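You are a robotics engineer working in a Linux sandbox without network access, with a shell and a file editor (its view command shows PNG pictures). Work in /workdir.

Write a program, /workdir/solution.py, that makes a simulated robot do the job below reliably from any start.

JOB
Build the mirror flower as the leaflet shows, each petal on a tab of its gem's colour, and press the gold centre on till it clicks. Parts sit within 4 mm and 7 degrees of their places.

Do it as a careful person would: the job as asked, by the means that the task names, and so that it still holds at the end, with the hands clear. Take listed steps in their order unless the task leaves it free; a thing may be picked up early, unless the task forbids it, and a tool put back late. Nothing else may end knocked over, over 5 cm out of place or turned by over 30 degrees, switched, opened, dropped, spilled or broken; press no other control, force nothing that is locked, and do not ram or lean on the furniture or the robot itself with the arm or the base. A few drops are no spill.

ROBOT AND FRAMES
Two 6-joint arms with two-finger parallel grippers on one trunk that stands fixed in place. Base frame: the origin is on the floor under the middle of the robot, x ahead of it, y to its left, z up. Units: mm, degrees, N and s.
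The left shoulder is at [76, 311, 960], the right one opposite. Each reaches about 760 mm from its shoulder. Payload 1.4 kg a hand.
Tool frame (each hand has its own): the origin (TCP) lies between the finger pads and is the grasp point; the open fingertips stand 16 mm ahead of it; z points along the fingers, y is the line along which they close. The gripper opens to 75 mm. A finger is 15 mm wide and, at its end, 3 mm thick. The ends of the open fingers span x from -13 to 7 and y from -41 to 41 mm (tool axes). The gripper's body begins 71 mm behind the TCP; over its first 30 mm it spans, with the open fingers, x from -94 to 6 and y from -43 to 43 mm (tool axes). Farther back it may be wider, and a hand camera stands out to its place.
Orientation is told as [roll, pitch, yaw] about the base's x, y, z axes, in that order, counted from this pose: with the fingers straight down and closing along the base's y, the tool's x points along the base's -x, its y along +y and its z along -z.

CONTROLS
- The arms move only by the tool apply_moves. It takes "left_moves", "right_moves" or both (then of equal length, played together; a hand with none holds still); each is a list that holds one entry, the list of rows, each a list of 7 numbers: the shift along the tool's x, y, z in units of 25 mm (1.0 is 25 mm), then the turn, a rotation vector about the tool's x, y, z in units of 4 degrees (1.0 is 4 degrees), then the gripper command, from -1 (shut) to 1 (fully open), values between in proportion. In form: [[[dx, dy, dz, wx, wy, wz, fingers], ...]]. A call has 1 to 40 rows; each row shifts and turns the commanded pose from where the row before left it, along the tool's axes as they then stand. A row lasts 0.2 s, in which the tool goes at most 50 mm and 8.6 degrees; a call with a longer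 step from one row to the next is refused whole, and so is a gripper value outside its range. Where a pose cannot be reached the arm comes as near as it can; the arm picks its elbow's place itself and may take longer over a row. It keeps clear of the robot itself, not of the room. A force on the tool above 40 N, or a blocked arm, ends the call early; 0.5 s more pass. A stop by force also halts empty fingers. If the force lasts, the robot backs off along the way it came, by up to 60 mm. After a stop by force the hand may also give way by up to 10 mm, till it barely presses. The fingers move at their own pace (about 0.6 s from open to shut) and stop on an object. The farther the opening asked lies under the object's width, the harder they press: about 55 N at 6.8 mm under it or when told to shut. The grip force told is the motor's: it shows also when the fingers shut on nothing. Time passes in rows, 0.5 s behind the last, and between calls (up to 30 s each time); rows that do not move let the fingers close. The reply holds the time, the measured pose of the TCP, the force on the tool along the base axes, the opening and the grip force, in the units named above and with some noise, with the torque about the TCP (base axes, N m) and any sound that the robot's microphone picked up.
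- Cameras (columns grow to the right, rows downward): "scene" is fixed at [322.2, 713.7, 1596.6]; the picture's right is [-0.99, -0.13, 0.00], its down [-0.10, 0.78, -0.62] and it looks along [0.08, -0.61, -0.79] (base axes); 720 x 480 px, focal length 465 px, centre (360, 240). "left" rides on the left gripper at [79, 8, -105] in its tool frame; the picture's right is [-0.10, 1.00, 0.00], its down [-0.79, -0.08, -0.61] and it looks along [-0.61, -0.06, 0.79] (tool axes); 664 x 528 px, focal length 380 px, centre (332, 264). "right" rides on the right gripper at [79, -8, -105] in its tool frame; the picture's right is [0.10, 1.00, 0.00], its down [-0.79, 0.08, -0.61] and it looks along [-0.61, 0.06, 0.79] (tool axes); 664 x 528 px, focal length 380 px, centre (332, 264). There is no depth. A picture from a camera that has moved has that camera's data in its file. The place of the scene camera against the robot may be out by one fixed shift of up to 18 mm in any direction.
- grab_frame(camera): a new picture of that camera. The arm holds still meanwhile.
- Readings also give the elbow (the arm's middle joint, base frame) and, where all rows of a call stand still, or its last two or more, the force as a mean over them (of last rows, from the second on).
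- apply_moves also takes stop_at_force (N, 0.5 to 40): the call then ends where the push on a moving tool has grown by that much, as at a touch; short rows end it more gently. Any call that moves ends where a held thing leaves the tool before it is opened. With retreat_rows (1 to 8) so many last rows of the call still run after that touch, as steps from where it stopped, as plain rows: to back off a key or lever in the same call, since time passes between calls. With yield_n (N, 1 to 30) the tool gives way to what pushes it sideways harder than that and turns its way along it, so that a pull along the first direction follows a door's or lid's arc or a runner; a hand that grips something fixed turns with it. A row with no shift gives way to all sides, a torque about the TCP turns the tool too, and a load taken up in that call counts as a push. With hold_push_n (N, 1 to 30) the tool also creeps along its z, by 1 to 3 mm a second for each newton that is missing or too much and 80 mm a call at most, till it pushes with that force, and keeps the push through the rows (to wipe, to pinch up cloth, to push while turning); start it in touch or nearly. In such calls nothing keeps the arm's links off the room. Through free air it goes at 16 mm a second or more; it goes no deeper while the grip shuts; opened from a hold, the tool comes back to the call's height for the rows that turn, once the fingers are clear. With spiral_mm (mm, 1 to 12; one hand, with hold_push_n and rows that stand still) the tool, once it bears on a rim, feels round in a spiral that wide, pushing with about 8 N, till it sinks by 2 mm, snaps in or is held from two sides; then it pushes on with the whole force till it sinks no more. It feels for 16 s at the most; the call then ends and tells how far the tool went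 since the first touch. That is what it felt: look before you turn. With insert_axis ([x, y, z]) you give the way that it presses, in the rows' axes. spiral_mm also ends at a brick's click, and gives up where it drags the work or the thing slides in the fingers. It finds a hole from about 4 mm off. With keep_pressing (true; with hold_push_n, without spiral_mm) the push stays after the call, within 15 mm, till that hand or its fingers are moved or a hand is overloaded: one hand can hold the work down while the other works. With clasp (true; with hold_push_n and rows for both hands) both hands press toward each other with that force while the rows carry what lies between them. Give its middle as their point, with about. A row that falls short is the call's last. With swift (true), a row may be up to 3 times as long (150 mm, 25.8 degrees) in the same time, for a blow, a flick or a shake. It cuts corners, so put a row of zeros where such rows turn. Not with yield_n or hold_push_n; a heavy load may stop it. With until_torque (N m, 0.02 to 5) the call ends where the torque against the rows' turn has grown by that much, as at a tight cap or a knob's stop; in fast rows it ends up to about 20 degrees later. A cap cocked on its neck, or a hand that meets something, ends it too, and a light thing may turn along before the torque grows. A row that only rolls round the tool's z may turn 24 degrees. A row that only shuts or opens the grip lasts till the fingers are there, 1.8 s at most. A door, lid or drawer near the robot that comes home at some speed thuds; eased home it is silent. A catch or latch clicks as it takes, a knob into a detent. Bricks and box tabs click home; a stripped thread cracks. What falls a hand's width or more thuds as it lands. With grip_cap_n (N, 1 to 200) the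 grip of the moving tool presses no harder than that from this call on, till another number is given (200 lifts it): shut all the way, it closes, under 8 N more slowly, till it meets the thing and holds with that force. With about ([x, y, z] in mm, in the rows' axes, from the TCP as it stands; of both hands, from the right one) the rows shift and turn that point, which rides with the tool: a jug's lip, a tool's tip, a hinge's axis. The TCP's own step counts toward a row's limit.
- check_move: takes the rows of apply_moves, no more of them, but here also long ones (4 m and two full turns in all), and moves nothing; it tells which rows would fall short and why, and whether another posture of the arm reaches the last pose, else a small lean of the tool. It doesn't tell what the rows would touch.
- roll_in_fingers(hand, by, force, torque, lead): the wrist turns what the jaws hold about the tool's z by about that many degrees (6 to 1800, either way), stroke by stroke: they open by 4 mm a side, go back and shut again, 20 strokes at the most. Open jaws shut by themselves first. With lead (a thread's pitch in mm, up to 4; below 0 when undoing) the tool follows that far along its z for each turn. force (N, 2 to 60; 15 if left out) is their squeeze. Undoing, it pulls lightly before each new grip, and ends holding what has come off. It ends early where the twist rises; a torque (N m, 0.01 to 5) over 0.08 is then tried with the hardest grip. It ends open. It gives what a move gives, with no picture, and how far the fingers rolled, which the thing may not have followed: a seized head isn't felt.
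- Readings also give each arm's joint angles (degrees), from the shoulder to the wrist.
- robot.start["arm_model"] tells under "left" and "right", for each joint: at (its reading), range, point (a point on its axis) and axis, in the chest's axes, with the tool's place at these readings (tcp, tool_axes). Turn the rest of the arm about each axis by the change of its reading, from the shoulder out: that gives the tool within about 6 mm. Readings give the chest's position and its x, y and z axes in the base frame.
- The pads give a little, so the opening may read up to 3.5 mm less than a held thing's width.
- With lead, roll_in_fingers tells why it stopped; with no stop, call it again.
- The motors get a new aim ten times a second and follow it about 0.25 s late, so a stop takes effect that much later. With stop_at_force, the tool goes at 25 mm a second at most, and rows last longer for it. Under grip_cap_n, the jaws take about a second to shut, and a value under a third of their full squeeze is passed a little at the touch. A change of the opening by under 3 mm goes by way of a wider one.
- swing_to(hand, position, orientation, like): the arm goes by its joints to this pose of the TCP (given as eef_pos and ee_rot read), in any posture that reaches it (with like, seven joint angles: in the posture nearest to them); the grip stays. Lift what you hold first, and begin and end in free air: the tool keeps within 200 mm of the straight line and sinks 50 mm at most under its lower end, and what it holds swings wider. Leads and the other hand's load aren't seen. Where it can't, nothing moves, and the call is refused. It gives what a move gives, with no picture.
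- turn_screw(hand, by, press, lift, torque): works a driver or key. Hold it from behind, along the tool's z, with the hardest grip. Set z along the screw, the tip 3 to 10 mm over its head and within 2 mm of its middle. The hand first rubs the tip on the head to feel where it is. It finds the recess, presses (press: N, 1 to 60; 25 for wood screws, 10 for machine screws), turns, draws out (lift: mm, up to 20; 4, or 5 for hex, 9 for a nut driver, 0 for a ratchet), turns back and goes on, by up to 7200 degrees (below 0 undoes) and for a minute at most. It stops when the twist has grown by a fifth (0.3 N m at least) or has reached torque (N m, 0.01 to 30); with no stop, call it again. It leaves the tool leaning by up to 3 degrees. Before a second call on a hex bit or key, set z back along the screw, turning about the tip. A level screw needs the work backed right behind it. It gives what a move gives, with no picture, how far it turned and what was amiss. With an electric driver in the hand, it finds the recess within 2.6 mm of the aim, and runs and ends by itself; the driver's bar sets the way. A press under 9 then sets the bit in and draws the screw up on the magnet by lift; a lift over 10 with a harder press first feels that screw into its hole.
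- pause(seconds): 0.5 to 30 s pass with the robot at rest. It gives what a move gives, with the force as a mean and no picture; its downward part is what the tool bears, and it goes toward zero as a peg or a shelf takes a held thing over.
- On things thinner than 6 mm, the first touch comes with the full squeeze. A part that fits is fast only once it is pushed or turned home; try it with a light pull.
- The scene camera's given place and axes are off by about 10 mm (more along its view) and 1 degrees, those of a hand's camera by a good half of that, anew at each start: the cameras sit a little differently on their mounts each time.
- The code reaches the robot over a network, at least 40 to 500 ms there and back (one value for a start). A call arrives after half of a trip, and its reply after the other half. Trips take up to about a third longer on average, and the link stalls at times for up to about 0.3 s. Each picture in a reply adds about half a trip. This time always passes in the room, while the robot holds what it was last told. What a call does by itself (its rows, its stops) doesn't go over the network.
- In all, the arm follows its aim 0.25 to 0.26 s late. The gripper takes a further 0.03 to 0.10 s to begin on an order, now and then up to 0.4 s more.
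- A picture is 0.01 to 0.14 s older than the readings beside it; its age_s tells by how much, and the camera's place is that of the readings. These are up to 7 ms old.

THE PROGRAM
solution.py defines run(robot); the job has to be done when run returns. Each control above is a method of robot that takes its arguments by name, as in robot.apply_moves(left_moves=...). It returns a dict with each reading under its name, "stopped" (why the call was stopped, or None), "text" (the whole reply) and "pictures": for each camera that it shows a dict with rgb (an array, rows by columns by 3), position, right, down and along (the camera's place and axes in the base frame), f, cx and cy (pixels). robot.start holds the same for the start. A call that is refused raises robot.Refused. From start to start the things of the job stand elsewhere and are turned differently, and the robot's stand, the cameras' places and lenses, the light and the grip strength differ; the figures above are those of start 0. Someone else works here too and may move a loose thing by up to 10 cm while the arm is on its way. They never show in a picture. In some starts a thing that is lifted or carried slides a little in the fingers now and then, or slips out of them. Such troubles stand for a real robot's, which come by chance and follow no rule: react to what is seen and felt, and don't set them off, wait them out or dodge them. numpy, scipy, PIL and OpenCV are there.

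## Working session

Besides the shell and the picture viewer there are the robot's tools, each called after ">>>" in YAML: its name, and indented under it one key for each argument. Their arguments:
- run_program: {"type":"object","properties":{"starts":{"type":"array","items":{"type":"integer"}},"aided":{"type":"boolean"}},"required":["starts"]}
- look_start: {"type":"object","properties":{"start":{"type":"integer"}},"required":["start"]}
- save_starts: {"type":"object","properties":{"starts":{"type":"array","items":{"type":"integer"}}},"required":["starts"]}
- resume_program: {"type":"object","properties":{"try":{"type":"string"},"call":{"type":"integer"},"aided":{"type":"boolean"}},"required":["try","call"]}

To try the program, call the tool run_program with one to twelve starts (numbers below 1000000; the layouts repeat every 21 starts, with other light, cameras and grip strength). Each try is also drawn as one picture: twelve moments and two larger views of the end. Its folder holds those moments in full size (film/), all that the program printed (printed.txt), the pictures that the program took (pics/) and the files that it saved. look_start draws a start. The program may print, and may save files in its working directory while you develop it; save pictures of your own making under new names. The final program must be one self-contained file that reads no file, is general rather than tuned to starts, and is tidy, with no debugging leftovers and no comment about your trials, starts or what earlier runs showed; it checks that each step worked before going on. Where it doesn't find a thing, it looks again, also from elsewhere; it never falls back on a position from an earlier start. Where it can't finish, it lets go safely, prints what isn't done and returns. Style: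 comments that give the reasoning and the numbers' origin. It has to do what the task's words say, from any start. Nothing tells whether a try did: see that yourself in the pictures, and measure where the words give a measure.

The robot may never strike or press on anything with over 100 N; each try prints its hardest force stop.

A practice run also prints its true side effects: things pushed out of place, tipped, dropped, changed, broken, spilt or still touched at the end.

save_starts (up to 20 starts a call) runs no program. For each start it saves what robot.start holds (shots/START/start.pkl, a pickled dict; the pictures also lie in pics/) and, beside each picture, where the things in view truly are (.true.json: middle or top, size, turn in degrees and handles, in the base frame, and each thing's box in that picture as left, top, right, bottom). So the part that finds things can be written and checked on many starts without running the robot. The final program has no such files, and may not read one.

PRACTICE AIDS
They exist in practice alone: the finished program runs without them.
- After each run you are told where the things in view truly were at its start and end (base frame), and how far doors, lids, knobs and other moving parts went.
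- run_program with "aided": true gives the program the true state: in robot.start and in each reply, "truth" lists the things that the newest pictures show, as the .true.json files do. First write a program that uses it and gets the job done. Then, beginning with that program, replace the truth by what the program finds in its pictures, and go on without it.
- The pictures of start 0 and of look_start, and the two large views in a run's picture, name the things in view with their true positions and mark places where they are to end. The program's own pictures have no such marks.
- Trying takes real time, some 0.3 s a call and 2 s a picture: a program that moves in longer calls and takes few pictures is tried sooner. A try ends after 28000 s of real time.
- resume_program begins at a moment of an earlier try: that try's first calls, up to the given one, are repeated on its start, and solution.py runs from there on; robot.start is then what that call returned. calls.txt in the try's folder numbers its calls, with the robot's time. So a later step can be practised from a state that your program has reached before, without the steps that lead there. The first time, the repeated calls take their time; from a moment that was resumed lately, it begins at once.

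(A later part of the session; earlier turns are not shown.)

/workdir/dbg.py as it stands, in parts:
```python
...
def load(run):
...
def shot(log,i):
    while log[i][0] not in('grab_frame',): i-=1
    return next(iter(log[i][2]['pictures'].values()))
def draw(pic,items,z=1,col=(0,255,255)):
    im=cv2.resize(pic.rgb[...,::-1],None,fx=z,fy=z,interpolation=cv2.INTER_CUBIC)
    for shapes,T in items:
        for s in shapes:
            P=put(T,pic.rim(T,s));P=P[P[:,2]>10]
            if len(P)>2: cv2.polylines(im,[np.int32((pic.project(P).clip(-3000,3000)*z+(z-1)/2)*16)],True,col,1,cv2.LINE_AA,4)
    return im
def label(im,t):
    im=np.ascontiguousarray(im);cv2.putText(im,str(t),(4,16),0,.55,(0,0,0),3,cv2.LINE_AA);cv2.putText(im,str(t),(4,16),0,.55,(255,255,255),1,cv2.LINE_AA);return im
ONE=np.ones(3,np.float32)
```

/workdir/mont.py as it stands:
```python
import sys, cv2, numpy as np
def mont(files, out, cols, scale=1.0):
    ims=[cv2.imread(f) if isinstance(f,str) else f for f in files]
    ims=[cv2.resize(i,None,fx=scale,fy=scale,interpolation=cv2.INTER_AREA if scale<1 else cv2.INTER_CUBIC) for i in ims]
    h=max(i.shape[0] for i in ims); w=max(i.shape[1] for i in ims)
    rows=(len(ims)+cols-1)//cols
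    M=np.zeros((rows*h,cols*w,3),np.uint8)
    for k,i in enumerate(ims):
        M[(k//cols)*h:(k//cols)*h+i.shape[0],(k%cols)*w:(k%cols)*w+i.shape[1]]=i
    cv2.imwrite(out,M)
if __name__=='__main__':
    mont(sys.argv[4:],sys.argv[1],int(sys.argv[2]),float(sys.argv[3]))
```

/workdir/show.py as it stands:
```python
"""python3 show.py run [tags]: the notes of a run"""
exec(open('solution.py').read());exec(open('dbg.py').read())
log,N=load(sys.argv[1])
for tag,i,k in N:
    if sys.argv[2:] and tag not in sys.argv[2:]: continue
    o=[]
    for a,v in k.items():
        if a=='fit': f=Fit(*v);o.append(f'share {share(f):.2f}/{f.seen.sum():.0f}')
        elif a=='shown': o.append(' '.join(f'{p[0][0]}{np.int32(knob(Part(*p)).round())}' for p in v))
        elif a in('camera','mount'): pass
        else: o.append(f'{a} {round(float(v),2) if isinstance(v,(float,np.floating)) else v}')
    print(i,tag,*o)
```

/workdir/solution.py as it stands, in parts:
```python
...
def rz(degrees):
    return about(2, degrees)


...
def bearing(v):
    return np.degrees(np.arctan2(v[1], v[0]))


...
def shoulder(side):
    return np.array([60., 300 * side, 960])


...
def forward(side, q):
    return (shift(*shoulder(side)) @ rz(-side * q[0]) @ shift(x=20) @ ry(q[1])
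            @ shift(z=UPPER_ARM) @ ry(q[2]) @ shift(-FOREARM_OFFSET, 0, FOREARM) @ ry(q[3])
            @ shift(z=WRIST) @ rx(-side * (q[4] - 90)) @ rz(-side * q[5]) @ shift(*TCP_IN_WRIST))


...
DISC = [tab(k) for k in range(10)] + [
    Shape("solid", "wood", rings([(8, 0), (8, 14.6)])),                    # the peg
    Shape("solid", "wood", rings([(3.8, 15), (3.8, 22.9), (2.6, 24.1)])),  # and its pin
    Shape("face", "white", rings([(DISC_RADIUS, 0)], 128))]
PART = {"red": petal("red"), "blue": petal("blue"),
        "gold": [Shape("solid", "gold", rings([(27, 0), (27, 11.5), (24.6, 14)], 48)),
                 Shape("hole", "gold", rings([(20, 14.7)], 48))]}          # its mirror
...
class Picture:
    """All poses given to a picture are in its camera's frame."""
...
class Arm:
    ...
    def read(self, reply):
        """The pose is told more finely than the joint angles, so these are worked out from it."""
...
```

```bash
cd /workdir; ls runs/009*; python3 show.py 009_start4 | cut -c1-170
```

```text
runs/009_start1:
pics
printed.txt
solution.py

runs/009_start4:
calls.txt
film
film.png
log.pkl
pics
printed.txt
solution.py

runs/009_start5:
calls.txt
film
film.png
log.pkl
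pics
printed.txt
solution.py
5 disc ok True share 0.91 surprise 0.95
7 disc ok True share 0.89 surprise 1.35
9 disc ok True share 0.88 surprise 2.22
11 disc ok True share 0.88 surprise 1.08
13 disc ok True share 0.91 surprise 2.16
15 disc ok True share 0.83 surprise 3.49
17 disc ok True share 0.79 surprise 1.11
19 look b[ 382 -399  766] b[ 433 -293  765] b[ 519 -303  765] b[ 581 -386  765]
21 look r[543 116 765] b[ 382 -399  767] b[ 488 -482  766] b[ 434 -294  765] b[ 520 -304  766] b[ 582 -387  765] g[ 633 -532  750]
25 disc ok True share 0.75 surprise 4.85
27 disc ok True share 0.76 surprise 0.93
29 disc ok True share 0.88 surprise 3.71
31 disc ok True share 0.79 surprise 1.04
33 disc ok True share 0.86 surprise 1.76
35 disc ok True share 0.87 surprise 1.93
37 disc ok True share 0.77 surprise 0.84
39 look r[382 320 765] r[397 103 764] r[448 193 765] r[546 138 756]
41 look r[383 317 766] r[397 101 765] r[448 190 765] r[545 138 758]
43 look r[384 319 766] r[399 103 765] r[450 192 766] r[546 138 760]
45 look r[382 317 766] r[397 101 765] r[448 190 765] r[542 138 761]
47 look r[383 322 765] r[397 107 764] r[448 195 765] r[580 293 763]
47 carry text left red [382.76 322.24 765.4 ] -> 4 turn -75 lean 0
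49 look r[384 320 764] r[450 192 763] r[541 141 763]
51 down miss [ 0.13 -0.53 -0.17  2.67 -0.39  0.78]
54 held kind red share 0.91/255 change [-0.35  0.43  0.01  0.07 -0.05 -0.95]
56 held kind red share 0.67/255 change [-0.06 -0.39  0.13 -0.03  0.02  0.02]
56 find_disc share 0.70/541 change [-0.08 -0.02  0.03 -0.7  -0.59 -0.19]
56 poise miss [ -0.24  -0.81   0.07   2.7    0.54 -12.41]
58 held kind red share 0.73/255 change [-0.05  0.13 -0.07 -0.01 -0.05 -0.15]
58 find_disc share 0.72/565 change [-0.02 -0.02 -0.09  0.33  0.54 -0.62]
58 poise miss [-0.12 -0.19  0.02  1.47  0.92 -0.37]
64 held kind red share 0.72/255 change [-0.06  0.07 -0.03  0.02 -0.02 -0.07]
64 find_disc share 0.76/576 change [-0.05 -0.05  0.03  0.56  0.62 -0.01]
64 poise miss [-0.01  0.49 -0.25  0.73 -0.93 -0.73]
66 held kind red share 0.71/255 change [ 0.46 -0.21  0.26 -0.09  0.2   0.39]
66 find_disc share 0.69/499 change [-0.29  0.15  0.15  0.25  0.26  0.11]
66 sunk left [ 0.07  0.22 -0.32  0.53 -0.15 -1.09]
69 find_disc share 0.77/602 change [ 0.18  0.06 -0.06 -1.2   0.4  -0.52]
69 seated k 4 share 0.69/250 off [-0.1  -0.24  0.54  0.46  0.08  0.98] tab 0.93 knob 0.74
69 carry text left red [541.07 141.09 762.59] -> 2 turn -75 lean 30
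71 look r[449 188 763] r[542 137 763] r[579 285 765]
73 down miss [ 0.4   0.01  0.2  -0.67  2.58 -0.92]
76 held kind red share 0.77/246 change [-0.86 -0.35 -0.13  0.    0.04  0.33]
78 held kind red share 0.60/245 change [ 0.51  0.06 -0.08  0.06  0.03  0.06]
78 find_disc share 0.81/386 change [ 0.06 -0.17 -0.06  0.13  0.3  -0.06]
78 poise miss [-0.28 -1.56  0.27  5.64  0.67 -8.9 ]
85 held kind red share 0.66/245 change [ 0.06  0.13 -0.13  0.01  0.04  0.02]
85 find_disc share 0.80/369 change [ 0.09 -0.05  0.03  0.41  0.94 -0.12]
85 poise miss [ 0.63 -0.52 -0.44  1.3   1.42  1.89]
91 held kind red share 0.67/246 change [-0.13  0.12 -0.15 -0.02 -0.09 -0.02]
91 find_disc share 0.83/379 change [ 0.05 -0.15  0.01  0.97  0.91  0.28]
91 poise miss [ 0.77 -0.42 -0.54  1.6   0.35  3.67]
96 held kind red share 0.64/247 change [ 0.06  0.05 -0.02  0.01  0.03 -0.01]
96 find_disc share 0.83/369 change [-0.01 -0.04  0.02  0.61  0.65  0.04]
96 poise miss [ 1.03 -0.2  -0.9   0.08  0.52  1.2 ]
98 held kind red share 0.69/246 change [ 0.05  0.17 -0.1   0.01 -0.13 -0.06]
98 find_disc share 0.82/377 change [ 0.02  0.02 -0.02  0.49  0.1  -0.75]
98 sunk left [  1.65   0.37  -0.83  -1.72   1.6  -11.27]
100 held kind red share 0.67/245 change [ 0.02 -0.04  0.08  0.01  0.02  0.01]
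100 find_disc share 0.83/379 change [-0.1  -0.08  0.    1.12  0.74  0.77]
100 poise miss [ 1.17 -0.33 -0.88  0.71 -0.41 -3.1 ]
106 held kind red share 0.68/244 change [ 0.05  0.26 -0.07 -0.02 -0.06 -0.02]
106 find_disc share 0.81/381 change [ 0.06 -0.03 -0.02  0.47  0.93 -0.61]
106 poise miss [ 0.43 -0.85  0.26 -0.2  -1.21  2.08]
112 held kind red share 0.66/244 change [ 0.01  0.03 -0.04  0.02 -0.05 -0.03]
112 find_disc share 0.85/377 change [-0.02 -0.07 -0.05  0.85  0.35 -0.2 ]
112 poise miss [ 1.02 -1.26 -0.03  1.15  0.02  2.6 ]
116 held kind red share 0.69/244 change [ 0.06 -0.1   0.11  0.01  0.09  0.04]
116 find_disc share 0.82/380 change [ 0.03 -0.09 -0.15  0.58 -0.38  0.02]
116 poise miss [ 0.69 -0.57  0.14 -0.72 -1.12  1.61]
118 held kind red share 0.67/243 change [-0.04  0.11 -0.09 -0.01 -0.09 -0.04]
118 find_disc share 0.83/381 change [ 0.   -0.   -0.09  0.61 -0.37 -0.25]
118 sunk left [ 0.93 -0.39  0.21 -0.45 -1.15 -9.21]
120 held kind red share 0.63/245 change [-0.03 -0.15  0.1   0.03  0.12  0.12]
120 find_disc share 0.82/378 change [-0.02 -0.16 -0.1   0.54 -0.38  0.4 ]
120 poise miss [ 0.09 -1.36  0.16  2.19 -2.92 -1.72]
126 held kind red share 0.59/245 change [ 0.03  0.06 -0.   -0.03 -0.05 -0.07]
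126 find_disc share 0.84/383 change [ 0.02 -0.04 -0.03  0.75  0.04 -0.22]
126 poise miss [ 1.47 -1.54 -0.67  1.04  1.4   0.33]
129 held kind red share 0.62/245 change [-0.01 -0.01  0.01 -0.    0.02  0.01]
129 find_disc share 0.80/384 change [-0.01 -0.06 -0.    0.75  0.28  0.15]
129 poise miss [ 1.2  -1.37 -0.65  0.46  0.44  0.44]
131 held kind red share 0.66/244 change [ 0.08  0.13 -0.09  0.03 -0.06 -0.01]
131 find_disc share 0.80/387 change [-0.01  0.04 -0.12  0.68 -0.5  -0.46]
131 sunk left [  1.68  -0.79  -0.35  -1.8    1.81 -11.18]
133 held kind red share 0.65/244 change [-0.02 -0.06  0.1   0.    0.05  0.05]
133 find_disc share 0.80/385 change [ 0.01 -0.05 -0.26  0.31 -1.26  0.2 ]
133 poise miss [ 1.13 -1.43 -0.51 -0.2   0.34 -3.3 ]
139 held kind red share 0.66/243 change [ 0.05  0.13 -0.1  -0.04 -0.05 -0.05]
139 find_disc share 0.83/376 change [-0.01 -0.04 -0.31  0.57 -0.62  0.22]
139 poise miss [ 1.07 -1.77 -0.1   0.53  0.21  1.95]
141 held kind red share 0.68/244 change [ 0.06 -0.03  0.02  0.02  0.1   0.08]
141 find_disc share 0.83/387 change [ 0.08 -0.07 -0.28  0.65 -1.13 -0.51]
141 sunk left [  1.43  -1.24  -0.15  -1.14   1.41 -11.32]
152 look r[396 101 764] r[446 190 765] r[577 288 765] r[552 150 764]
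152 carry text left red [577.48 287.74 764.72] -> 6 turn 75 lean 30
154 look r[580 290 763] r[447 184 758] r[553 159 764] b[ 438 -231  764] b[ 397 -300  768]
157 down miss [ 0.23 -0.28 -0.09  0.71  0.67 -0.1 ]
160 held kind red share 0.85/254 change [-0.06 -0.28  0.16  0.17  0.66 -0.39]
162 held kind red share 0.62/253 change [ 0.77 -0.13 -0.22  0.11  0.28 -0.27]
162 find_disc share 0.83/402 change [-0.17  0.04  0.08  0.44 -0.62  0.67]
162 poise miss [ -0.22   0.26   0.43   1.62  -1.79 -11.46]
168 held kind red share 0.63/253 change [-0.    0.03  0.1   0.01  0.08 -0.  ]
168 find_disc share 0.84/418 change [-0.15 -0.04 -0.07  0.74 -0.39  0.65]
168 poise miss [-0.43  0.04  0.21 -0.14  0.13 -0.64]
170 held kind red share 0.48/254 change [ 0.08 -1.24 -1.24 -0.25 -0.05  0.37]
170 find_disc share 0.82/434 change [-0.1   0.04 -0.06  0.98 -0.09  0.38]
170 sunk left [ 0.44 -0.87  1.4  -0.55  0.75 -0.94]
173 find_disc share 0.82/499 change [-0.17 -0.03  0.05  0.07 -0.93  0.73]
173 seated k 6 share 0.51/298 off [ 0.29 -0.22 -0.1  -0.2  -0.52  0.67] tab 0.82 knob 0.79
173 carry text left red [553.19 158.54 764.21] -> 2 turn -105 lean 30
175 look r[554 148 764]
178 down miss [ 0.01 -0.55  0.09  1.37  0.84  0.29]
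181 held kind red share 0.63/208 change [-0.47  0.14 -0.2   0.01 -0.29 -0.67]
183 held kind red share 0.59/208 change [ 0.28 -0.08  0.04  0.04 -0.04 -0.05]
183 find_disc share 0.88/391 change [ 0.08  0.06 -0.25  0.03 -1.95 -0.31]
183 poise miss [ -0.43  -1.15  -0.35   3.58  -0.46 -11.38]
190 held kind red share 0.63/207 change [ 0.27  0.02  0.01 -0.06 -0.01 -0.1 ]
190 find_disc share 0.92/412 change [ 0.08  0.07 -0.06  0.88 -0.47 -0.31]
190 poise miss [-0.1  -0.82 -0.19  1.95  0.56  1.66]
196 held kind red share 0.62/208 change [-0.1  -0.02  0.01  0.   -0.02  0.02]
196 find_disc share 0.90/420 change [ 0.06  0.04 -0.02  1.14 -0.38 -0.12]
196 poise miss [-0.23 -0.31 -0.57  0.17 -0.61  0.48]
198 held kind red share 0.59/207 change [ 0.15  0.3  -0.08 -0.17 -0.03 -0.08]
198 find_disc share 0.91/424 change [ 0.05  0.04  0.03  0.37 -0.75 -0.21]
198 sunk left [-0.14 -0.8  -0.43  0.5  -0.75 -0.85]
201 find_disc share 0.84/483 change [-0.03 -0.07  0.02  0.76 -0.45  0.38]
201 seated k 2 share 0.61/263 off [-0.14 -0.11  0.44  0.75  0.59  0.87] tab 0.88 knob 0.72
202 carry text right red [446.67 184.36 757.85] -> 0 turn 45 lean 35
204 look r[445 191 767]
206 down miss [-0.02  0.14 -0.26  1.41 -0.76 -0.76]
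209 held kind red share 0.77/282 change [ 0.27 -0.1  -0.67 -0.55 -0.75 -0.42]
211 held kind red share 0.65/283 change [ 0.12  0.02 -0.08  0.07 -0.01 -0.09]
211 find_disc share 0.82/350 change [-0.09  0.06 -0.36  0.31 -1.34  0.35]
211 poise miss [  0.19  -0.31  -0.32   0.85  -0.78 -11.78]
215 held kind red share 0.68/282 change [-0.01 -0.4  -0.46  0.11  0.04  0.07]
215 find_disc share 0.78/321 change [ 0.    0.02 -0.23  0.35 -0.44  0.32]
215 poise miss [-0.24  0.37  0.21  0.04 -0.06 -1.57]
217 held kind red share 0.48/282 change [-0.07  0.32  0.85 -0.04  0.41 -0.01]
217 find_disc share 0.79/384 change [ 0.09 -0.02 -0.2   0.27 -0.33  0.13]
217 sunk left [-0.34  0.18 -0.68 -0.11 -0.05 -1.46]
220 find_disc share 0.87/396 change [ 0.04 -0.01 -0.27  0.77 -1.02 -0.32]
220 seated k 0 share 0.45/331 off [ 0.82 -0.49  0.95  0.15 -0.33  0.22] tab 0.96 knob 0.68
223 look r[394  95 767] b[ 522 -287  765]
223 carry text right red [394.06  95.16 766.53] -> 8 turn 135 lean 20
225 look r[396 101 765] r[591 -79 779] b[ 433 -271  766]
227 down miss [-0.13  0.24 -0.07  0.29 -0.1  -0.53]
230 held kind red share 0.76/192 change [ 0.18  0.26  0.22  0.39 -0.21  0.38]
232 held kind red share 0.61/193 change [ 1.19  0.34  0.02 -0.04  0.01  0.08]
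232 find_disc share 0.95/329 change [-0.03  0.   -0.16  0.27 -0.66 -0.15]
232 poise miss [ -0.4    0.44  -0.06   0.77   0.66 -11.73]
239 held kind red share 0.58/193 change [-0.09  0.09 -0.08 -0.03  0.04 -0.08]
239 find_disc share 0.94/391 change [ 0.    0.01 -0.12  0.62  0.04 -0.12]
239 poise miss [-0.28 -0.42 -0.13  1.09  0.21 -1.75]
243 held kind red share 0.56/193 change [-0.02 -0.02 -0.03 -0.    0.01 -0.03]
243 find_disc share 0.93/398 change [ 0.04 -0.02 -0.06  0.23  0.36 -0.06]
243 poise miss [-0.05 -0.05 -0.15 -0.8   0.31 -0.61]
245 held kind red share 0.58/192 change [-0.7  -0.46  0.09  0.12 -0.05  0.08]
245 find_disc share 0.92/418 change [ 0.03  0.02 -0.04  0.28  0.08  0.08]
245 sunk left [ 0.57 -0.32 -0.25 -0.1   0.63 -0.98]
248 find_disc share 0.89/417 change [ 0.03  0.05  0.05  0.42  0.11 -0.35]
248 seated k 8 share 0.57/245 off [ 0.4   0.08 -0.05  0.34  0.09  0.53] tab 1.0 knob 0.7
248 carry text right red [591.48 -78.58 779.  ] -> 0 turn -15 lean 30
250 look 
253 look b[ 522 -290  764]
255 look b[ 384 -391  765] b[ 433 -284  764] b[ 490 -470  767] b[ 519 -292  765] b[ 582 -373  765]
257 look b[ 385 -391  766] b[ 492 -471  766] b[ 434 -285  764] b[ 520 -293  765] b[ 583 -374  765] g[ 637 -517  750]
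259 look b[ 434 -284  763] b[ 386 -390  765] b[ 520 -291  764] b[ 492 -469  766] b[ 583 -372  765] g[ 636 -516  752]
262 look 
264 look 
266 look 
268 look 
270 look 
272 look 
274 look 
276 look 
278 look b[ 386 -387  765]
280 look 
283 look b[ 384 -390  765] b[ 433 -283  764] b[ 490 -469  766] b[ 519 -291  765] b[ 582 -372  765]
285 look b[ 430 -284  763] b[ 382 -390  764] b[ 515 -292  765] b[ 488 -469  766] g[ 629 -514  753]
287 look b[ 385 -390  765] b[ 433 -284  764] b[ 491 -470  767] b[ 519 -291  765] b[ 582 -373  765]
289 look b[ 386 -389  765] b[ 434 -282  765] b[ 521 -290  765] b[ 492 -468  767]
291 look b[ 436 -282  765] b[ 522 -290  765] b[ 585 -371  765]
293 look b[ 436 -283  765] b[ 523 -290  765]
295 look b[ 383 -391  765] b[ 489 -471  766] b[ 579 -374  765]
```

```bash
cd /workdir; python3 show.py 009_start5 carry sunk seated | cut -c1-150;  cat runs/009_start1/printed.txt; ls runs/009_start1/pics | wc -l
```

```text
47 carry text left red [452.71 477.84 762.5 ] -> 4 turn -75 lean 0
64 sunk left [-0.4   0.72  0.9   0.31  0.32 -1.57]
67 seated k 4 share 0.69/250 off [-0.12 -0.28 -0.68 -0.07  0.19  0.71] tab 0.93 knob 0.9
67 carry text left red [443.57 338.85 761.69] -> 2 turn 15 lean 0
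82 sunk left [-0.3  -0.26 -0.35 -0.46 -0.02 -0.29]
85 seated k 2 share 0.59/268 off [ 0.18 -0.4  -0.05  0.1  -0.34  0.41] tab 0.29 knob 0.83
88 carry text left red [536.16 133.41 774.29] -> 2 turn -45 lean 20
107 sunk left [ 0.32  0.1  -0.29  1.28 -0.36 -0.92]
110 seated k 2 share 0.56/285 off [-0.33  0.06  0.42  0.01  0.81  0.79] tab 0.84 knob 0.86
110 carry text left red [393.27 246.28 761.35] -> 6 turn 75 lean 10
129 sunk left [ 0.51  0.64 -0.02  0.33 -0.01 -0.82]
132 seated k 6 share 0.56/264 off [ 0.55  0.07  0.12  0.31 -0.3   0.77] tab 0.95 knob 0.81
132 carry text left red [597.03 267.21 763.05] -> 0 turn -15 lean 30
158 carry text left red [579.26 248.66 765.93] -> 0 turn -45 lean 30
174 sunk left [ 0.02  0.53 -0.08  0.66 -0.37 -0.41]
177 seated k 0 share 0.53/293 off [-0.23 -0.31 -0.04 -0.56  0.2   0.42] tab 0.95 knob 0.94
177 carry text left red [643.51 451.65 764.68] -> 8 turn 45 lean 30
196 sunk left [-0.47  0.75 -0.12  0.58 -0.24 -0.49]
199 seated k 8 share 0.50/292 off [ 0.74 -0.06 -0.21  0.06 -0.62  0.4 ] tab 1.0 knob 0.86
218 carry text right blue [ 450.57 -224.33  765.11] -> 7 turn 45 lean 0
237 sunk left [ 1.42 -0.87  1.    0.24 -0.07 -2.26]
240 seated k 7 share 0.72/254 off [ 0.42 -0.68  0.71 -0.34  0.39  1.9 ] tab 0.89 knob 0.67
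240 carry text right blue [ 573.94 -234.03  764.42] -> 9 turn 45 lean 30
265 sunk left [-0.04 -0.71 -0.16  0.03 -0.18 -2.65]
268 seated k 9 share 0.55/244 off [ 0.55 -1.01  0.7  -0.43 -0.3   1.58] tab 0.92 knob 0.67
268 carry text right blue [ 442.95 -312.71  766.74] -> None turn 75 lean 0
281 carry text left blue [ 403.95 -111.92  766.78] -> 1 turn -45 lean 20
303 sunk left [  0.62   0.32  -0.36  -1.78   0.56 -12.9 ]
313 sunk left [ 0.36 -0.82  0.11  1.2  -0.7  -3.46]
316 seated k 1 share 0.71/227 off [-0.54 -0.31  0.09 -0.18  0.33  1.97] tab 0.94 knob 0.81
317 carry text right blue [ 605.22 -142.06  767.03] -> 5 turn -105 lean 35
342 sunk left [  0.35   0.64  -0.87  -0.37   0.69 -10.85]
353 sunk left [ -0.24  -0.05   0.17  -2.45  -1.68 -12.84]
360 sunk left [  0.21   0.49  -0.99   0.18  -0.89 -13.05]
368 sunk left [ -0.06   0.6    0.52  -2.44  -2.61 -12.96]
379 carry text right blue [ 403.55 -120.78  767.21] -> 5 turn -45 lean 0
396 sunk left [  0.36   1.93   0.2   -1.48  -1.88 -13.21]
411 sunk left [-0.38  0.38 -0.59 -0.03  0.41 -2.5 ]
414 seated k 5 share 0.73/252 off [-0.34 -0.6   1.06  0.21  0.67  1.95] tab 0.18 knob 0.61
418 carry text left blue [436.62  47.63 787.15] -> 5 turn 45 lean 0
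434 sunk left [-0.99 -0.85  0.76 -0.12 -0.4  -2.29]
437 seated k 5 share 0.67/218 off [ 0.34 -0.58  0.09 -0.62  0.07  1.48] tab 0.19 knob 0.62
440 carry text left blue [437.85  49.7  782.05] -> 5 turn 45 lean 0
453 sunk left [-0.62 -1.3   0.34 -0.05  0.11 -1.95]
456 seated k 5 share 0.61/217 off [ 0.42 -0.33  0.17 -0.22  0.35  0.98] tab 0.2 knob 0.43
459 carry text left blue [438.54  48.41 782.26] -> 5 turn 45 lean 0
473 sunk left [-0.61 -0.18 -0.05 -0.12 -0.34 -2.7 ]
476 seated k 5 share 0.66/217 off [ 0.4  -0.32  0.36 -0.58  0.02  1.14] tab 0.2 knob 0.6
479 carry text left blue [438.7   48.79 781.97] -> 5 turn 45 lean 0
503 sunk left [-0.35 -0.22 -1.   -0.41 -0.39 -2.53]
506 seated k 5 share 0.63/212 off [ 0.38 -0.55  1.   -0.47  0.08  0.44] tab 0.2 knob 0.5
509 carry text left blue [438.9   48.22 781.77] -> 5 turn 45 lean 0
532 sunk left [-0.08 -0.26  0.   -0.27 -0.41 -2.36]
535 seated k 5 share 0.60/216 off [ 0.6  -0.36  0.23 -0.41 -0.09  0.87] tab 0.2 knob 0.45
538 carry text left blue [438.86  49.19 781.64] -> 5 turn 45 lean 0
555 sunk left [-0.93 -0.73 -0.17 -0.1  -0.4  -2.48]
558 seated k 5 share 0.63/213 off [ 0.48 -0.57  0.49 -0.29  0.1   0.85] tab 0.2 knob 0.5
561 carry text left blue [439.06  48.41 781.59] -> 5 turn 45 lean 0
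576 sunk left [-0.49 -0.57  0.01 -0.39 -0.05 -2.38]
579 seated k 5 share 0.61/216 off [ 0.38 -0.4   0.14 -0.45  0.44  0.89] tab 0.27 knob 0.43
582 carry text left blue [439.34  48.56 781.53] -> 5 turn 45 lean 0
601 sunk left [-0.63 -0.6   0.82 -0.14 -0.06 -2.28]
604 seated k 5 share 0.64/214 off [ 0.37 -0.64  0.26 -0.65  0.51  1.02] tab 0.27 knob 0.57
607 carry text left blue [438.84  48.42 781.93] -> 5 turn 45 lean 0
649 sunk left [-1.41 -2.47  0.01  0.3  -0.09 -1.87]
652 seated k 5 share 0.62/214 off [ 0.53 -0.36  0.79 -0.13  0.17  0.48] tab 0.27 knob 0.48
655 carry text left blue [437.82  49.17 781.94] -> 5 turn 45 lean 0
699 sunk left [-0.88 -1.49  0.79  0.16 -0.28 -2.16]
702 seated k 5 share 0.59/212 off [ 0.22 -0.42  0.23 -0.14  0.49  0.94] tab 0.73 knob 0.5
703 carry text right blue [ 688.46 -291.74  760.43] -> None turn -15 lean 40
717 carry text right blue [ 693.75 -286.93  758.21] -> None turn 15 lean 45
729 carry text left blue [404.36 209.33 765.54] -> 3 turn -45 lean 0
760 sunk left [  0.08  -0.41  -0.65  -1.9    0.76 -12.42]
774 sunk left [-0.4  -1.46 -0.84  0.68  0.37 -2.92]
777 seated k 3 share 0.76/222 off [-0.55 -0.72  0.59 -0.49  0.16  1.77] tab 0.2 knob 0.73
780 carry text left blue [487.28 118.9  780.86] -> 3 turn -45 lean 0
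799 sunk left [-0.89 -0.59 -0.99  0.66  0.22 -2.49]
802 seated k 3 share 0.75/219 off [-0.65 -0.63  0.91  0.03  0.3   1.92] tab 0.81 knob 0.73
803 carry text right gold [ 410.14 -396.99  755.95] -> 10 turn -105 lean 30
817 sunk left [-0.19 -0.04  0.44 -0.51 -0.93 -1.09]
823 seated k 10 share 0.71/258 off [ 0.5  -0.34 -0.07  0.26  0.29 -0.  ] tab 0.0 knob 0.58
Trying again: a large petal won't go over its post
Trying again: a large petal won't go over its post
Trying again: a large petal won't go over its post
Trying again: a large petal won't go over its post
Trying again: a large petal won't go over its post
346
```

```bash
cd /workdir; cat > t1.py <<'E'
exec(open('solution.py').read());exec(open('dbg.py').read())
log,N=load('009_start4')
ims=[]
for i in (96,98,118,131,196,198):
    p=Picture(shot(log,i),ONE)
    items=[]
    for tag,j,k in N:
        if j==i and tag=='held': items.append((PART[k['kind']],k['fit'][0]))
        if j==i and tag=='find_disc': items.append((DISC,k['fit'][0]))
    ims.append(label(draw(p,items,1),i))
mont(ims,'v/t.png',3)
E
python3 t1.py
```

```text
(no output)
```

View /workdir/v/t.png

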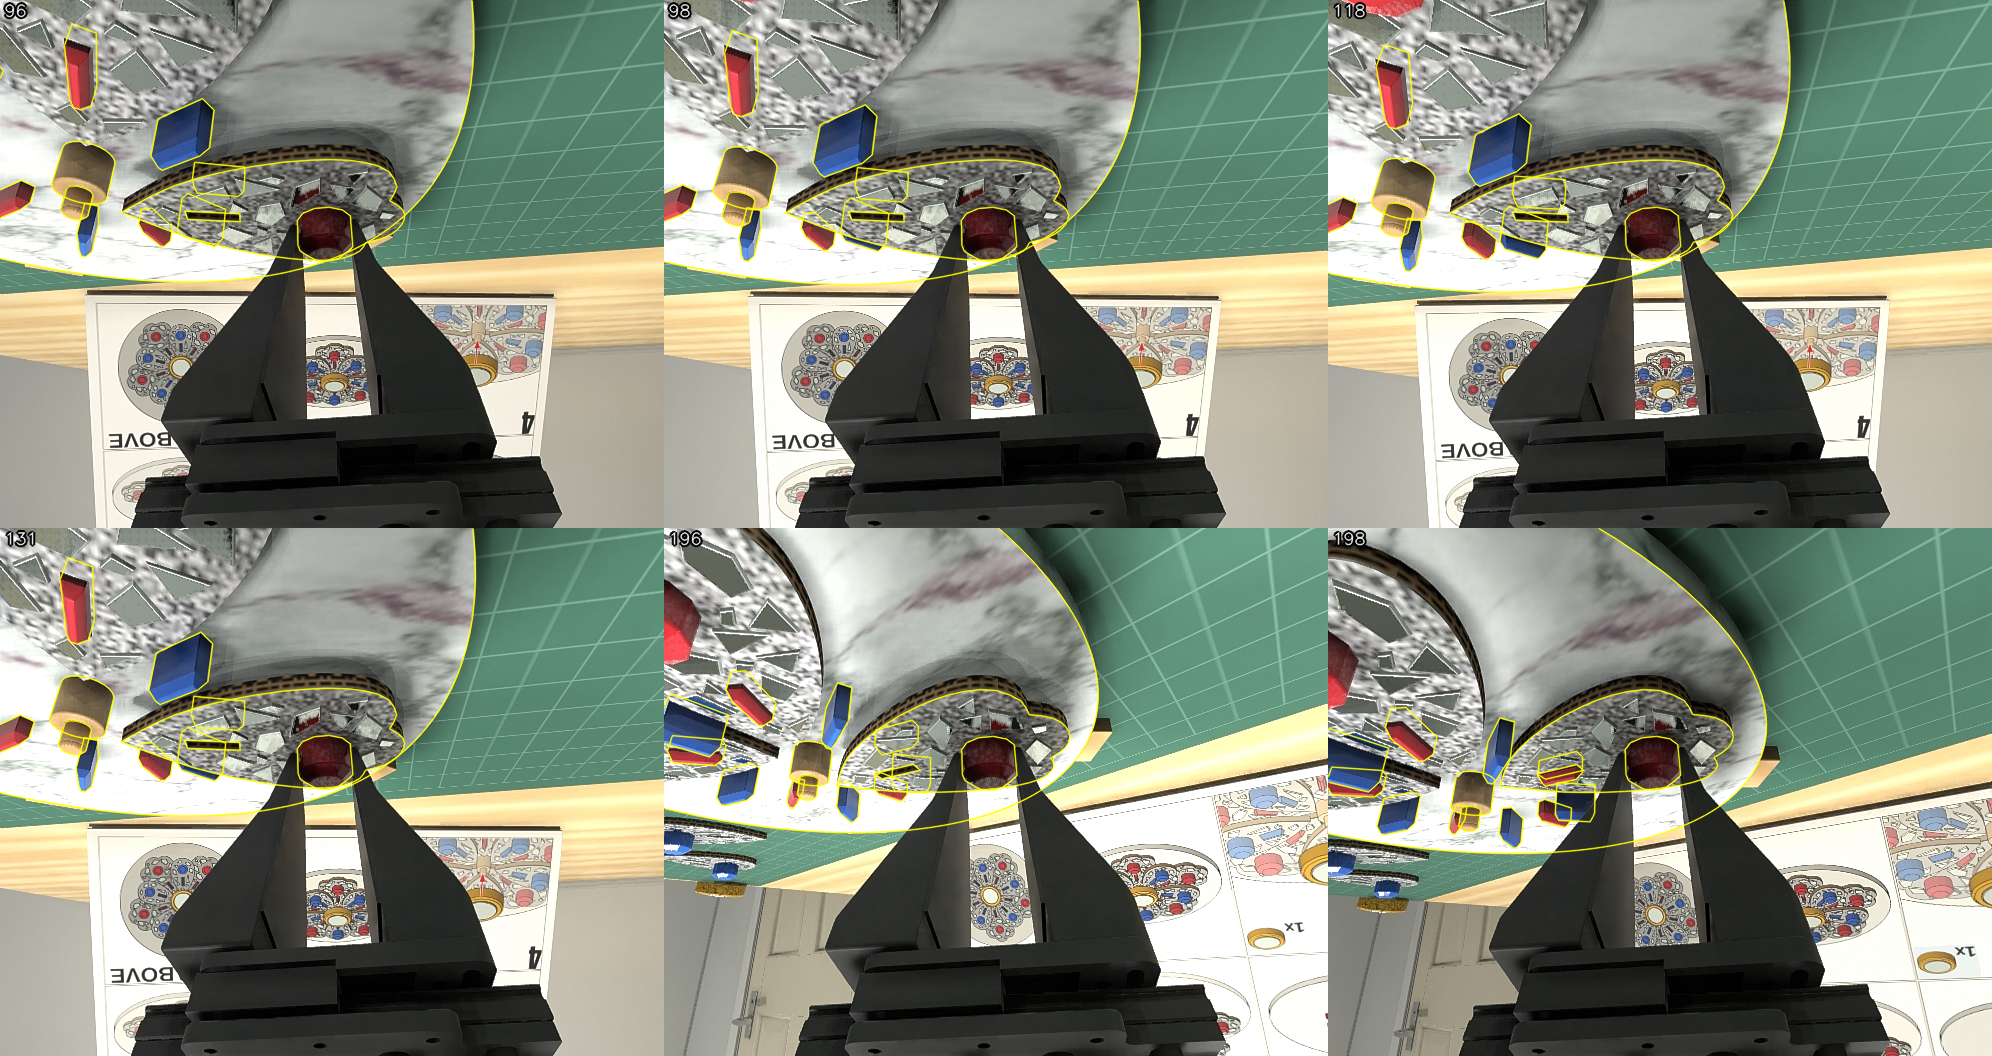

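```bash
cd /workdir; cat > t2.py <<'E'
exec(open('solution.py').read());exec(open('dbg.py').read())
def q_of(o,name):
    a=Arm.__new__(Arm);a.name=name;a.side=1 if name=='left' else -1;a.snapped=False;a.read(o);return a.q
for run in sys.argv[1:]:
  log,N=load(run)
  for n,(tag,i,k) in enumerate(N):
    if tag=='carry': txt=k['text'];name=txt.split()[0];side=1 if name=='left' else -1;seat=txt.split('->')[1].split()[0];print('  ',txt.split('[')[0],txt.split('->')[1])
    if tag=='poise': pm=k['miss'];pi=i
    if tag=='sunk':
        q0,q1=q_of(log[pi-1][2],name),q_of(log[i-1][2],name)
        T=forward(side,q0);b=bearing(T[:3,3]-shoulder(side));R=rz(-b)[:3,:3];S=rz(-36*int(seat))[:3,:3]
        print(i,'pos before (rad,tan,z)',-R@pm[3:],'after',-R@k['left'][3:],'in tab axes',-(S@k['left'][3:])[:2],'yaw',round(k['left'][2],1),'dq',q1-q0, 'STUCK' if k['left'][5]<-6 else '')
E
python3 t2.py 009_start4 009_start5
```

```text
   left red   4 turn -75 lean 0
66 pos before (rad,tan,z) [-1.16  0.2   0.73] after [-0.5  -0.24  1.09] in tab axes [0.52 0.19] yaw -0.3 dq [ 0.03  1.5   0.57 -1.47 -0.08 -0.01] 
   left red   2 turn -75 lean 30
98 pos before (rad,tan,z) [ 0.22 -0.48 -1.2 ] after [ 2.32 -0.38 11.27] in tab axes [-0.99 -2.13] yaw -0.8 dq [ 0.01  0.37  0.58 -0.95  0.01  0.01] STUCK
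118 pos before (rad,tan,z) [-0.01  1.33 -1.61] after [-0.27  1.21  9.21] in tab axes [ 1.24 -0.07] yaw 0.2 dq [-0.01  0.39  0.56 -0.38 -0.04  0.07] STUCK
131 pos before (rad,tan,z) [-0.14 -0.62 -0.44] after [ 2.5  -0.51 11.18] in tab axes [-1.16 -2.27] yaw -0.4 dq [ 0.02  0.66 -0.01 -0.78 -0.08 -0.28] STUCK
141 pos before (rad,tan,z) [-0.32 -0.47 -1.95] after [ 1.73 -0.54 11.32] in tab axes [-0.99 -1.52] yaw -0.2 dq [ 0.05  0.45  0.17 -0.56  0.11  0.06] STUCK
   left red   6 turn 75 lean 30
170 pos before (rad,tan,z) [0.19 0.02 0.64] after [ 0.92 -0.07  0.94] in tab axes [-0.01  0.93] yaw 1.4 dq [-0.05  1.2   0.84 -1.49 -0.05  0.02] 
   left red   2 turn -105 lean 30
198 pos before (rad,tan,z) [-0.48  0.42 -0.48] after [-0.83  0.35  0.85] in tab axes [0.56 0.71] yaw -0.4 dq [ 0.03  1.61  0.14 -0.75 -0.    0.04] 
   right red   0 turn 45 lean 35
217 pos before (rad,tan,z) [-0.02  0.07  1.57] after [0.12 0.01 1.46] in tab axes [0.11 0.05] yaw -0.7 dq [-0.04  1.33  0.97 -1.96 -0.19  0.03] 
   right red   8 turn 135 lean 20
245 pos before (rad,tan,z) [ 0.71 -0.48  0.61] after [-0.05 -0.63  0.98] in tab axes [ 0.63 -0.1 ] yaw -0.2 dq [-0.01  1.09  1.4  -1.99  0.   -0.04] 
   right red   0 turn -15 lean 30
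   left red   4 turn -75 lean 0
64 pos before (rad,tan,z) [ 0.09  1.07 -1.51] after [-0.13 -0.42  1.57] in tab axes [0.06 0.44] yaw 0.9 dq [ 0.11  1.66  0.41 -1.07 -0.11 -0.07] 
   left red   2 turn 15 lean 0
82 pos before (rad,tan,z) [ 0.54  0.15 -1.31] after [0.43 0.17 0.29] in tab axes [ 0.16 -0.43] yaw -0.4 dq [ 0.03  1.41  0.35 -1.03  0.04  0.02] 
   left red   2 turn -45 lean 20
107 pos before (rad,tan,z) [-0.1   0.49 -1.09] after [-1.32 -0.09  0.92] in tab axes [-0.05  1.33] yaw -0.3 dq [ 0.03  1.02  1.64 -2.12 -0.08  0.  ] 
   left red   6 turn 75 lean 10
129 pos before (rad,tan,z) [-0.31 -0.49 -0.62] after [-0.27 -0.2   0.82] in tab axes [ 0.26 -0.2 ] yaw -0.0 dq [ 0.04  1.18  1.41 -2.05  0.06 -0.01] 
   left red   0 turn -15 lean 30
   left red   0 turn -45 lean 30
174 pos before (rad,tan,z) [0.32 0.29 1.2 ] after [-0.75  0.06  0.41] in tab axes [-0.66  0.37] yaw -0.1 dq [ 0.03  1.52  0.49 -1.09  0.11  0.01] 
   left red   8 turn 45 lean 30
196 pos before (rad,tan,z) [-0.88  0.18 -0.91] after [-0.61 -0.14  0.49] in tab axes [-0.41 -0.48] yaw -0.1 dq [ 0.05  1.49  0.4  -1.08 -0.05  0.03] 
   right blue   7 turn 45 lean 0
237 pos before (rad,tan,z) [-0.9   0.01 -0.96] after [-0.16  0.19  2.26] in tab axes [ 0.01 -0.25] yaw 1.0 dq [ 0.02  0.73  1.78 -2.3  -0.01 -0.08] 
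   right blue   9 turn 45 lean 30
265 pos before (rad,tan,z) [-0.46 -0.12  1.6 ] after [0.07 0.17 2.65] in tab axes [-0.13  0.13] yaw -0.2 dq [ 0.05  1.92 -0.22 -1.04  0.05  0.08] 
   right blue   None turn 75 lean 0
   left blue   1 turn -45 lean 20
303 pos before (rad,tan,z) [ 0.33  0.11 -1.54] after [ 1.86  0.16 12.9 ] in tab axes [ 1.11 -1.5 ] yaw -0.4 dq [-0.04  0.27  0.32 -0.39 -0.06 -0.01] STUCK
313 pos before (rad,tan,z) [0.39 0.52 2.03] after [-1.38  0.19  3.46] in tab axes [-0.56  1.27] yaw 0.1 dq [-0.04  1.15  1.26 -1.52 -0.17 -0.04] 
   right blue   5 turn -105 lean 35
342 pos before (rad,tan,z) [-0.31 -0.5   0.39] after [-0.19 -0.75 10.85] in tab axes [-0.37  0.69] yaw -0.9 dq [ 0.08  0.84  0.24 -0.37  0.08  0.04] STUCK
353 pos before (rad,tan,z) [ 0.11 -0.42 -0.61] after [ 2.95 -0.42 12.84] in tab axes [-2.45 -1.68] yaw 0.2 dq [ 0.08  0.73  0.06 -0.7   0.06  0.11] STUCK
360 pos before (rad,tan,z) [0.34 0.48 1.38] after [ 0.47  0.78 13.05] in tab axes [ 0.18 -0.89] yaw -1.0 dq [ 0.1   0.73  0.3  -0.56  0.05 -0.01] STUCK
368 pos before (rad,tan,z) [ 0.77  0.13 -0.46] after [ 3.57  0.25 12.96] in tab axes [-2.44 -2.61] yaw 0.5 dq [ 0.04  0.64  0.04 -0.79 -0.03  0.07] STUCK
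   right blue   5 turn -45 lean 0
396 pos before (rad,tan,z) [ 0.3   0.64 -1.15] after [ 2.36  0.36 13.21] in tab axes [-1.48 -1.88] yaw 0.2 dq [ 0.25  0.05  0.9  -1.1   1.13  0.3 ] STUCK
411 pos before (rad,tan,z) [-1.22  0.13  0.36] after [-0.26 -0.32  2.5 ] in tab axes [-0.03  0.41] yaw -0.6 dq [ 0.07  0.94  1.79 -2.33  0.09  0.05] 
   left blue   5 turn 45 lean 0
434 pos before (rad,tan,z) [-0.13  0.84  1.12] after [-0.13  0.4   2.29] in tab axes [-0.12 -0.4 ] yaw 0.8 dq [ 0.05  1.96  0.24 -1.2  -0.04  0.02] 
   left blue   5 turn 45 lean 0
453 pos before (rad,tan,z) [ 0.64 -0.46  0.63] after [ 0.1  -0.06  1.95] in tab axes [-0.05  0.11] yaw 0.3 dq [ 0.07  1.83  0.27 -1.02  0.29 -0.01] 
   left blue   5 turn 45 lean 0
473 pos before (rad,tan,z) [ 0.3   0.35 -0.09] after [-0.08  0.35  2.7 ] in tab axes [-0.12 -0.34] yaw -0.0 dq [ 0.04  1.46  0.65 -1.41  0.14 -0.03] 
   left blue   5 turn 45 lean 0
503 pos before (rad,tan,z) [-0.06  0.56  0.78] after [0.13 0.55 2.53] in tab axes [-0.41 -0.39] yaw -1.0 dq [-0.01  1.97  0.13 -0.99 -0.04  0.04] 
   left blue   5 turn 45 lean 0
532 pos before (rad,tan,z) [-0.02 -0.16 -1.2 ] after [-0.    0.49  2.36] in tab axes [-0.27 -0.41] yaw 0.0 dq [-0.02  1.73  0.21 -0.84  0.06  0.03] 
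   left blue   5 turn 45 lean 0
555 pos before (rad,tan,z) [-0.06  0.69 -0.77] after [-0.14  0.39  2.48] in tab axes [-0.1 -0.4] yaw -0.2 dq [ 0.1   1.84  0.01 -0.74 -0.03  0.06] 
   left blue   5 turn 45 lean 0
576 pos before (rad,tan,z) [-0.11  0.67 -1.76] after [0.29 0.26 2.38] in tab axes [-0.39 -0.05] yaw 0.0 dq [ 0.06  1.67  0.1  -0.86 -0.02  0.1 ] 
   left blue   5 turn 45 lean 0
601 pos before (rad,tan,z) [-0.44 -0.02 -1.97] after [0.08 0.13 2.28] in tab axes [-0.14 -0.06] yaw 0.8 dq [ 0.02  1.67  0.   -0.88  0.06 -0.03] 
   left blue   5 turn 45 lean 0
649 pos before (rad,tan,z) [-1.55 -0.49 -2.2 ] after [-0.3  -0.09  1.87] in tab axes [ 0.3  -0.09] yaw 0.0 dq [ 0.11  1.98 -0.29 -0.84  0.46  1.16] 
   left blue   5 turn 45 lean 0
699 pos before (rad,tan,z) [-1.64 -0.28 -1.21] after [-0.29  0.15  2.16] in tab axes [ 0.16 -0.28] yaw 0.8 dq [ 0.04  1.95 -0.15 -0.81  0.19  0.08] 
   right blue   None turn -15 lean 40
   right blue   None turn 15 lean 45
   left blue   3 turn -45 lean 0
760 pos before (rad,tan,z) [ 0.36 -0.05 -2.52] after [ 2.05  0.02 12.42] in tab axes [-1.31 -1.58] yaw -0.7 dq [-0.29  0.6  -0.07 -0.11 -0.74  0.03] STUCK
774 pos before (rad,tan,z) [0.19 0.71 0.02] after [-0.48 -0.6   2.92] in tab axes [-0.14  0.76] yaw -0.8 dq [ 0.02  2.05 -0.02 -0.58 -0.3   0.11] 
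   left blue   3 turn -45 lean 0
799 pos before (rad,tan,z) [-0.49 -0.32 -0.67] after [-0.53 -0.46  2.49] in tab axes [-0.   0.7] yaw -1.0 dq [-0.02  1.93  0.03 -0.74 -0.05  0.09] 
   right gold   10 turn -105 lean 30
817 pos before (rad,tan,z) [ 0.39  0.62 -0.42] after [0.97 0.42 1.09] in tab axes [0.51 0.93] yaw 0.4 dq [ 0.02  1.12  0.56 -1.28  0.01  0.07] 
```

```bash
cd /workdir/runs/009_start1/pics; python3 ../../../mont.py ../../../v/t.png 6 0.45 $(ls *.png | sed -n '24,200p' | awk 'NR%5==0' | head -30)
```

```text
(no output)
```

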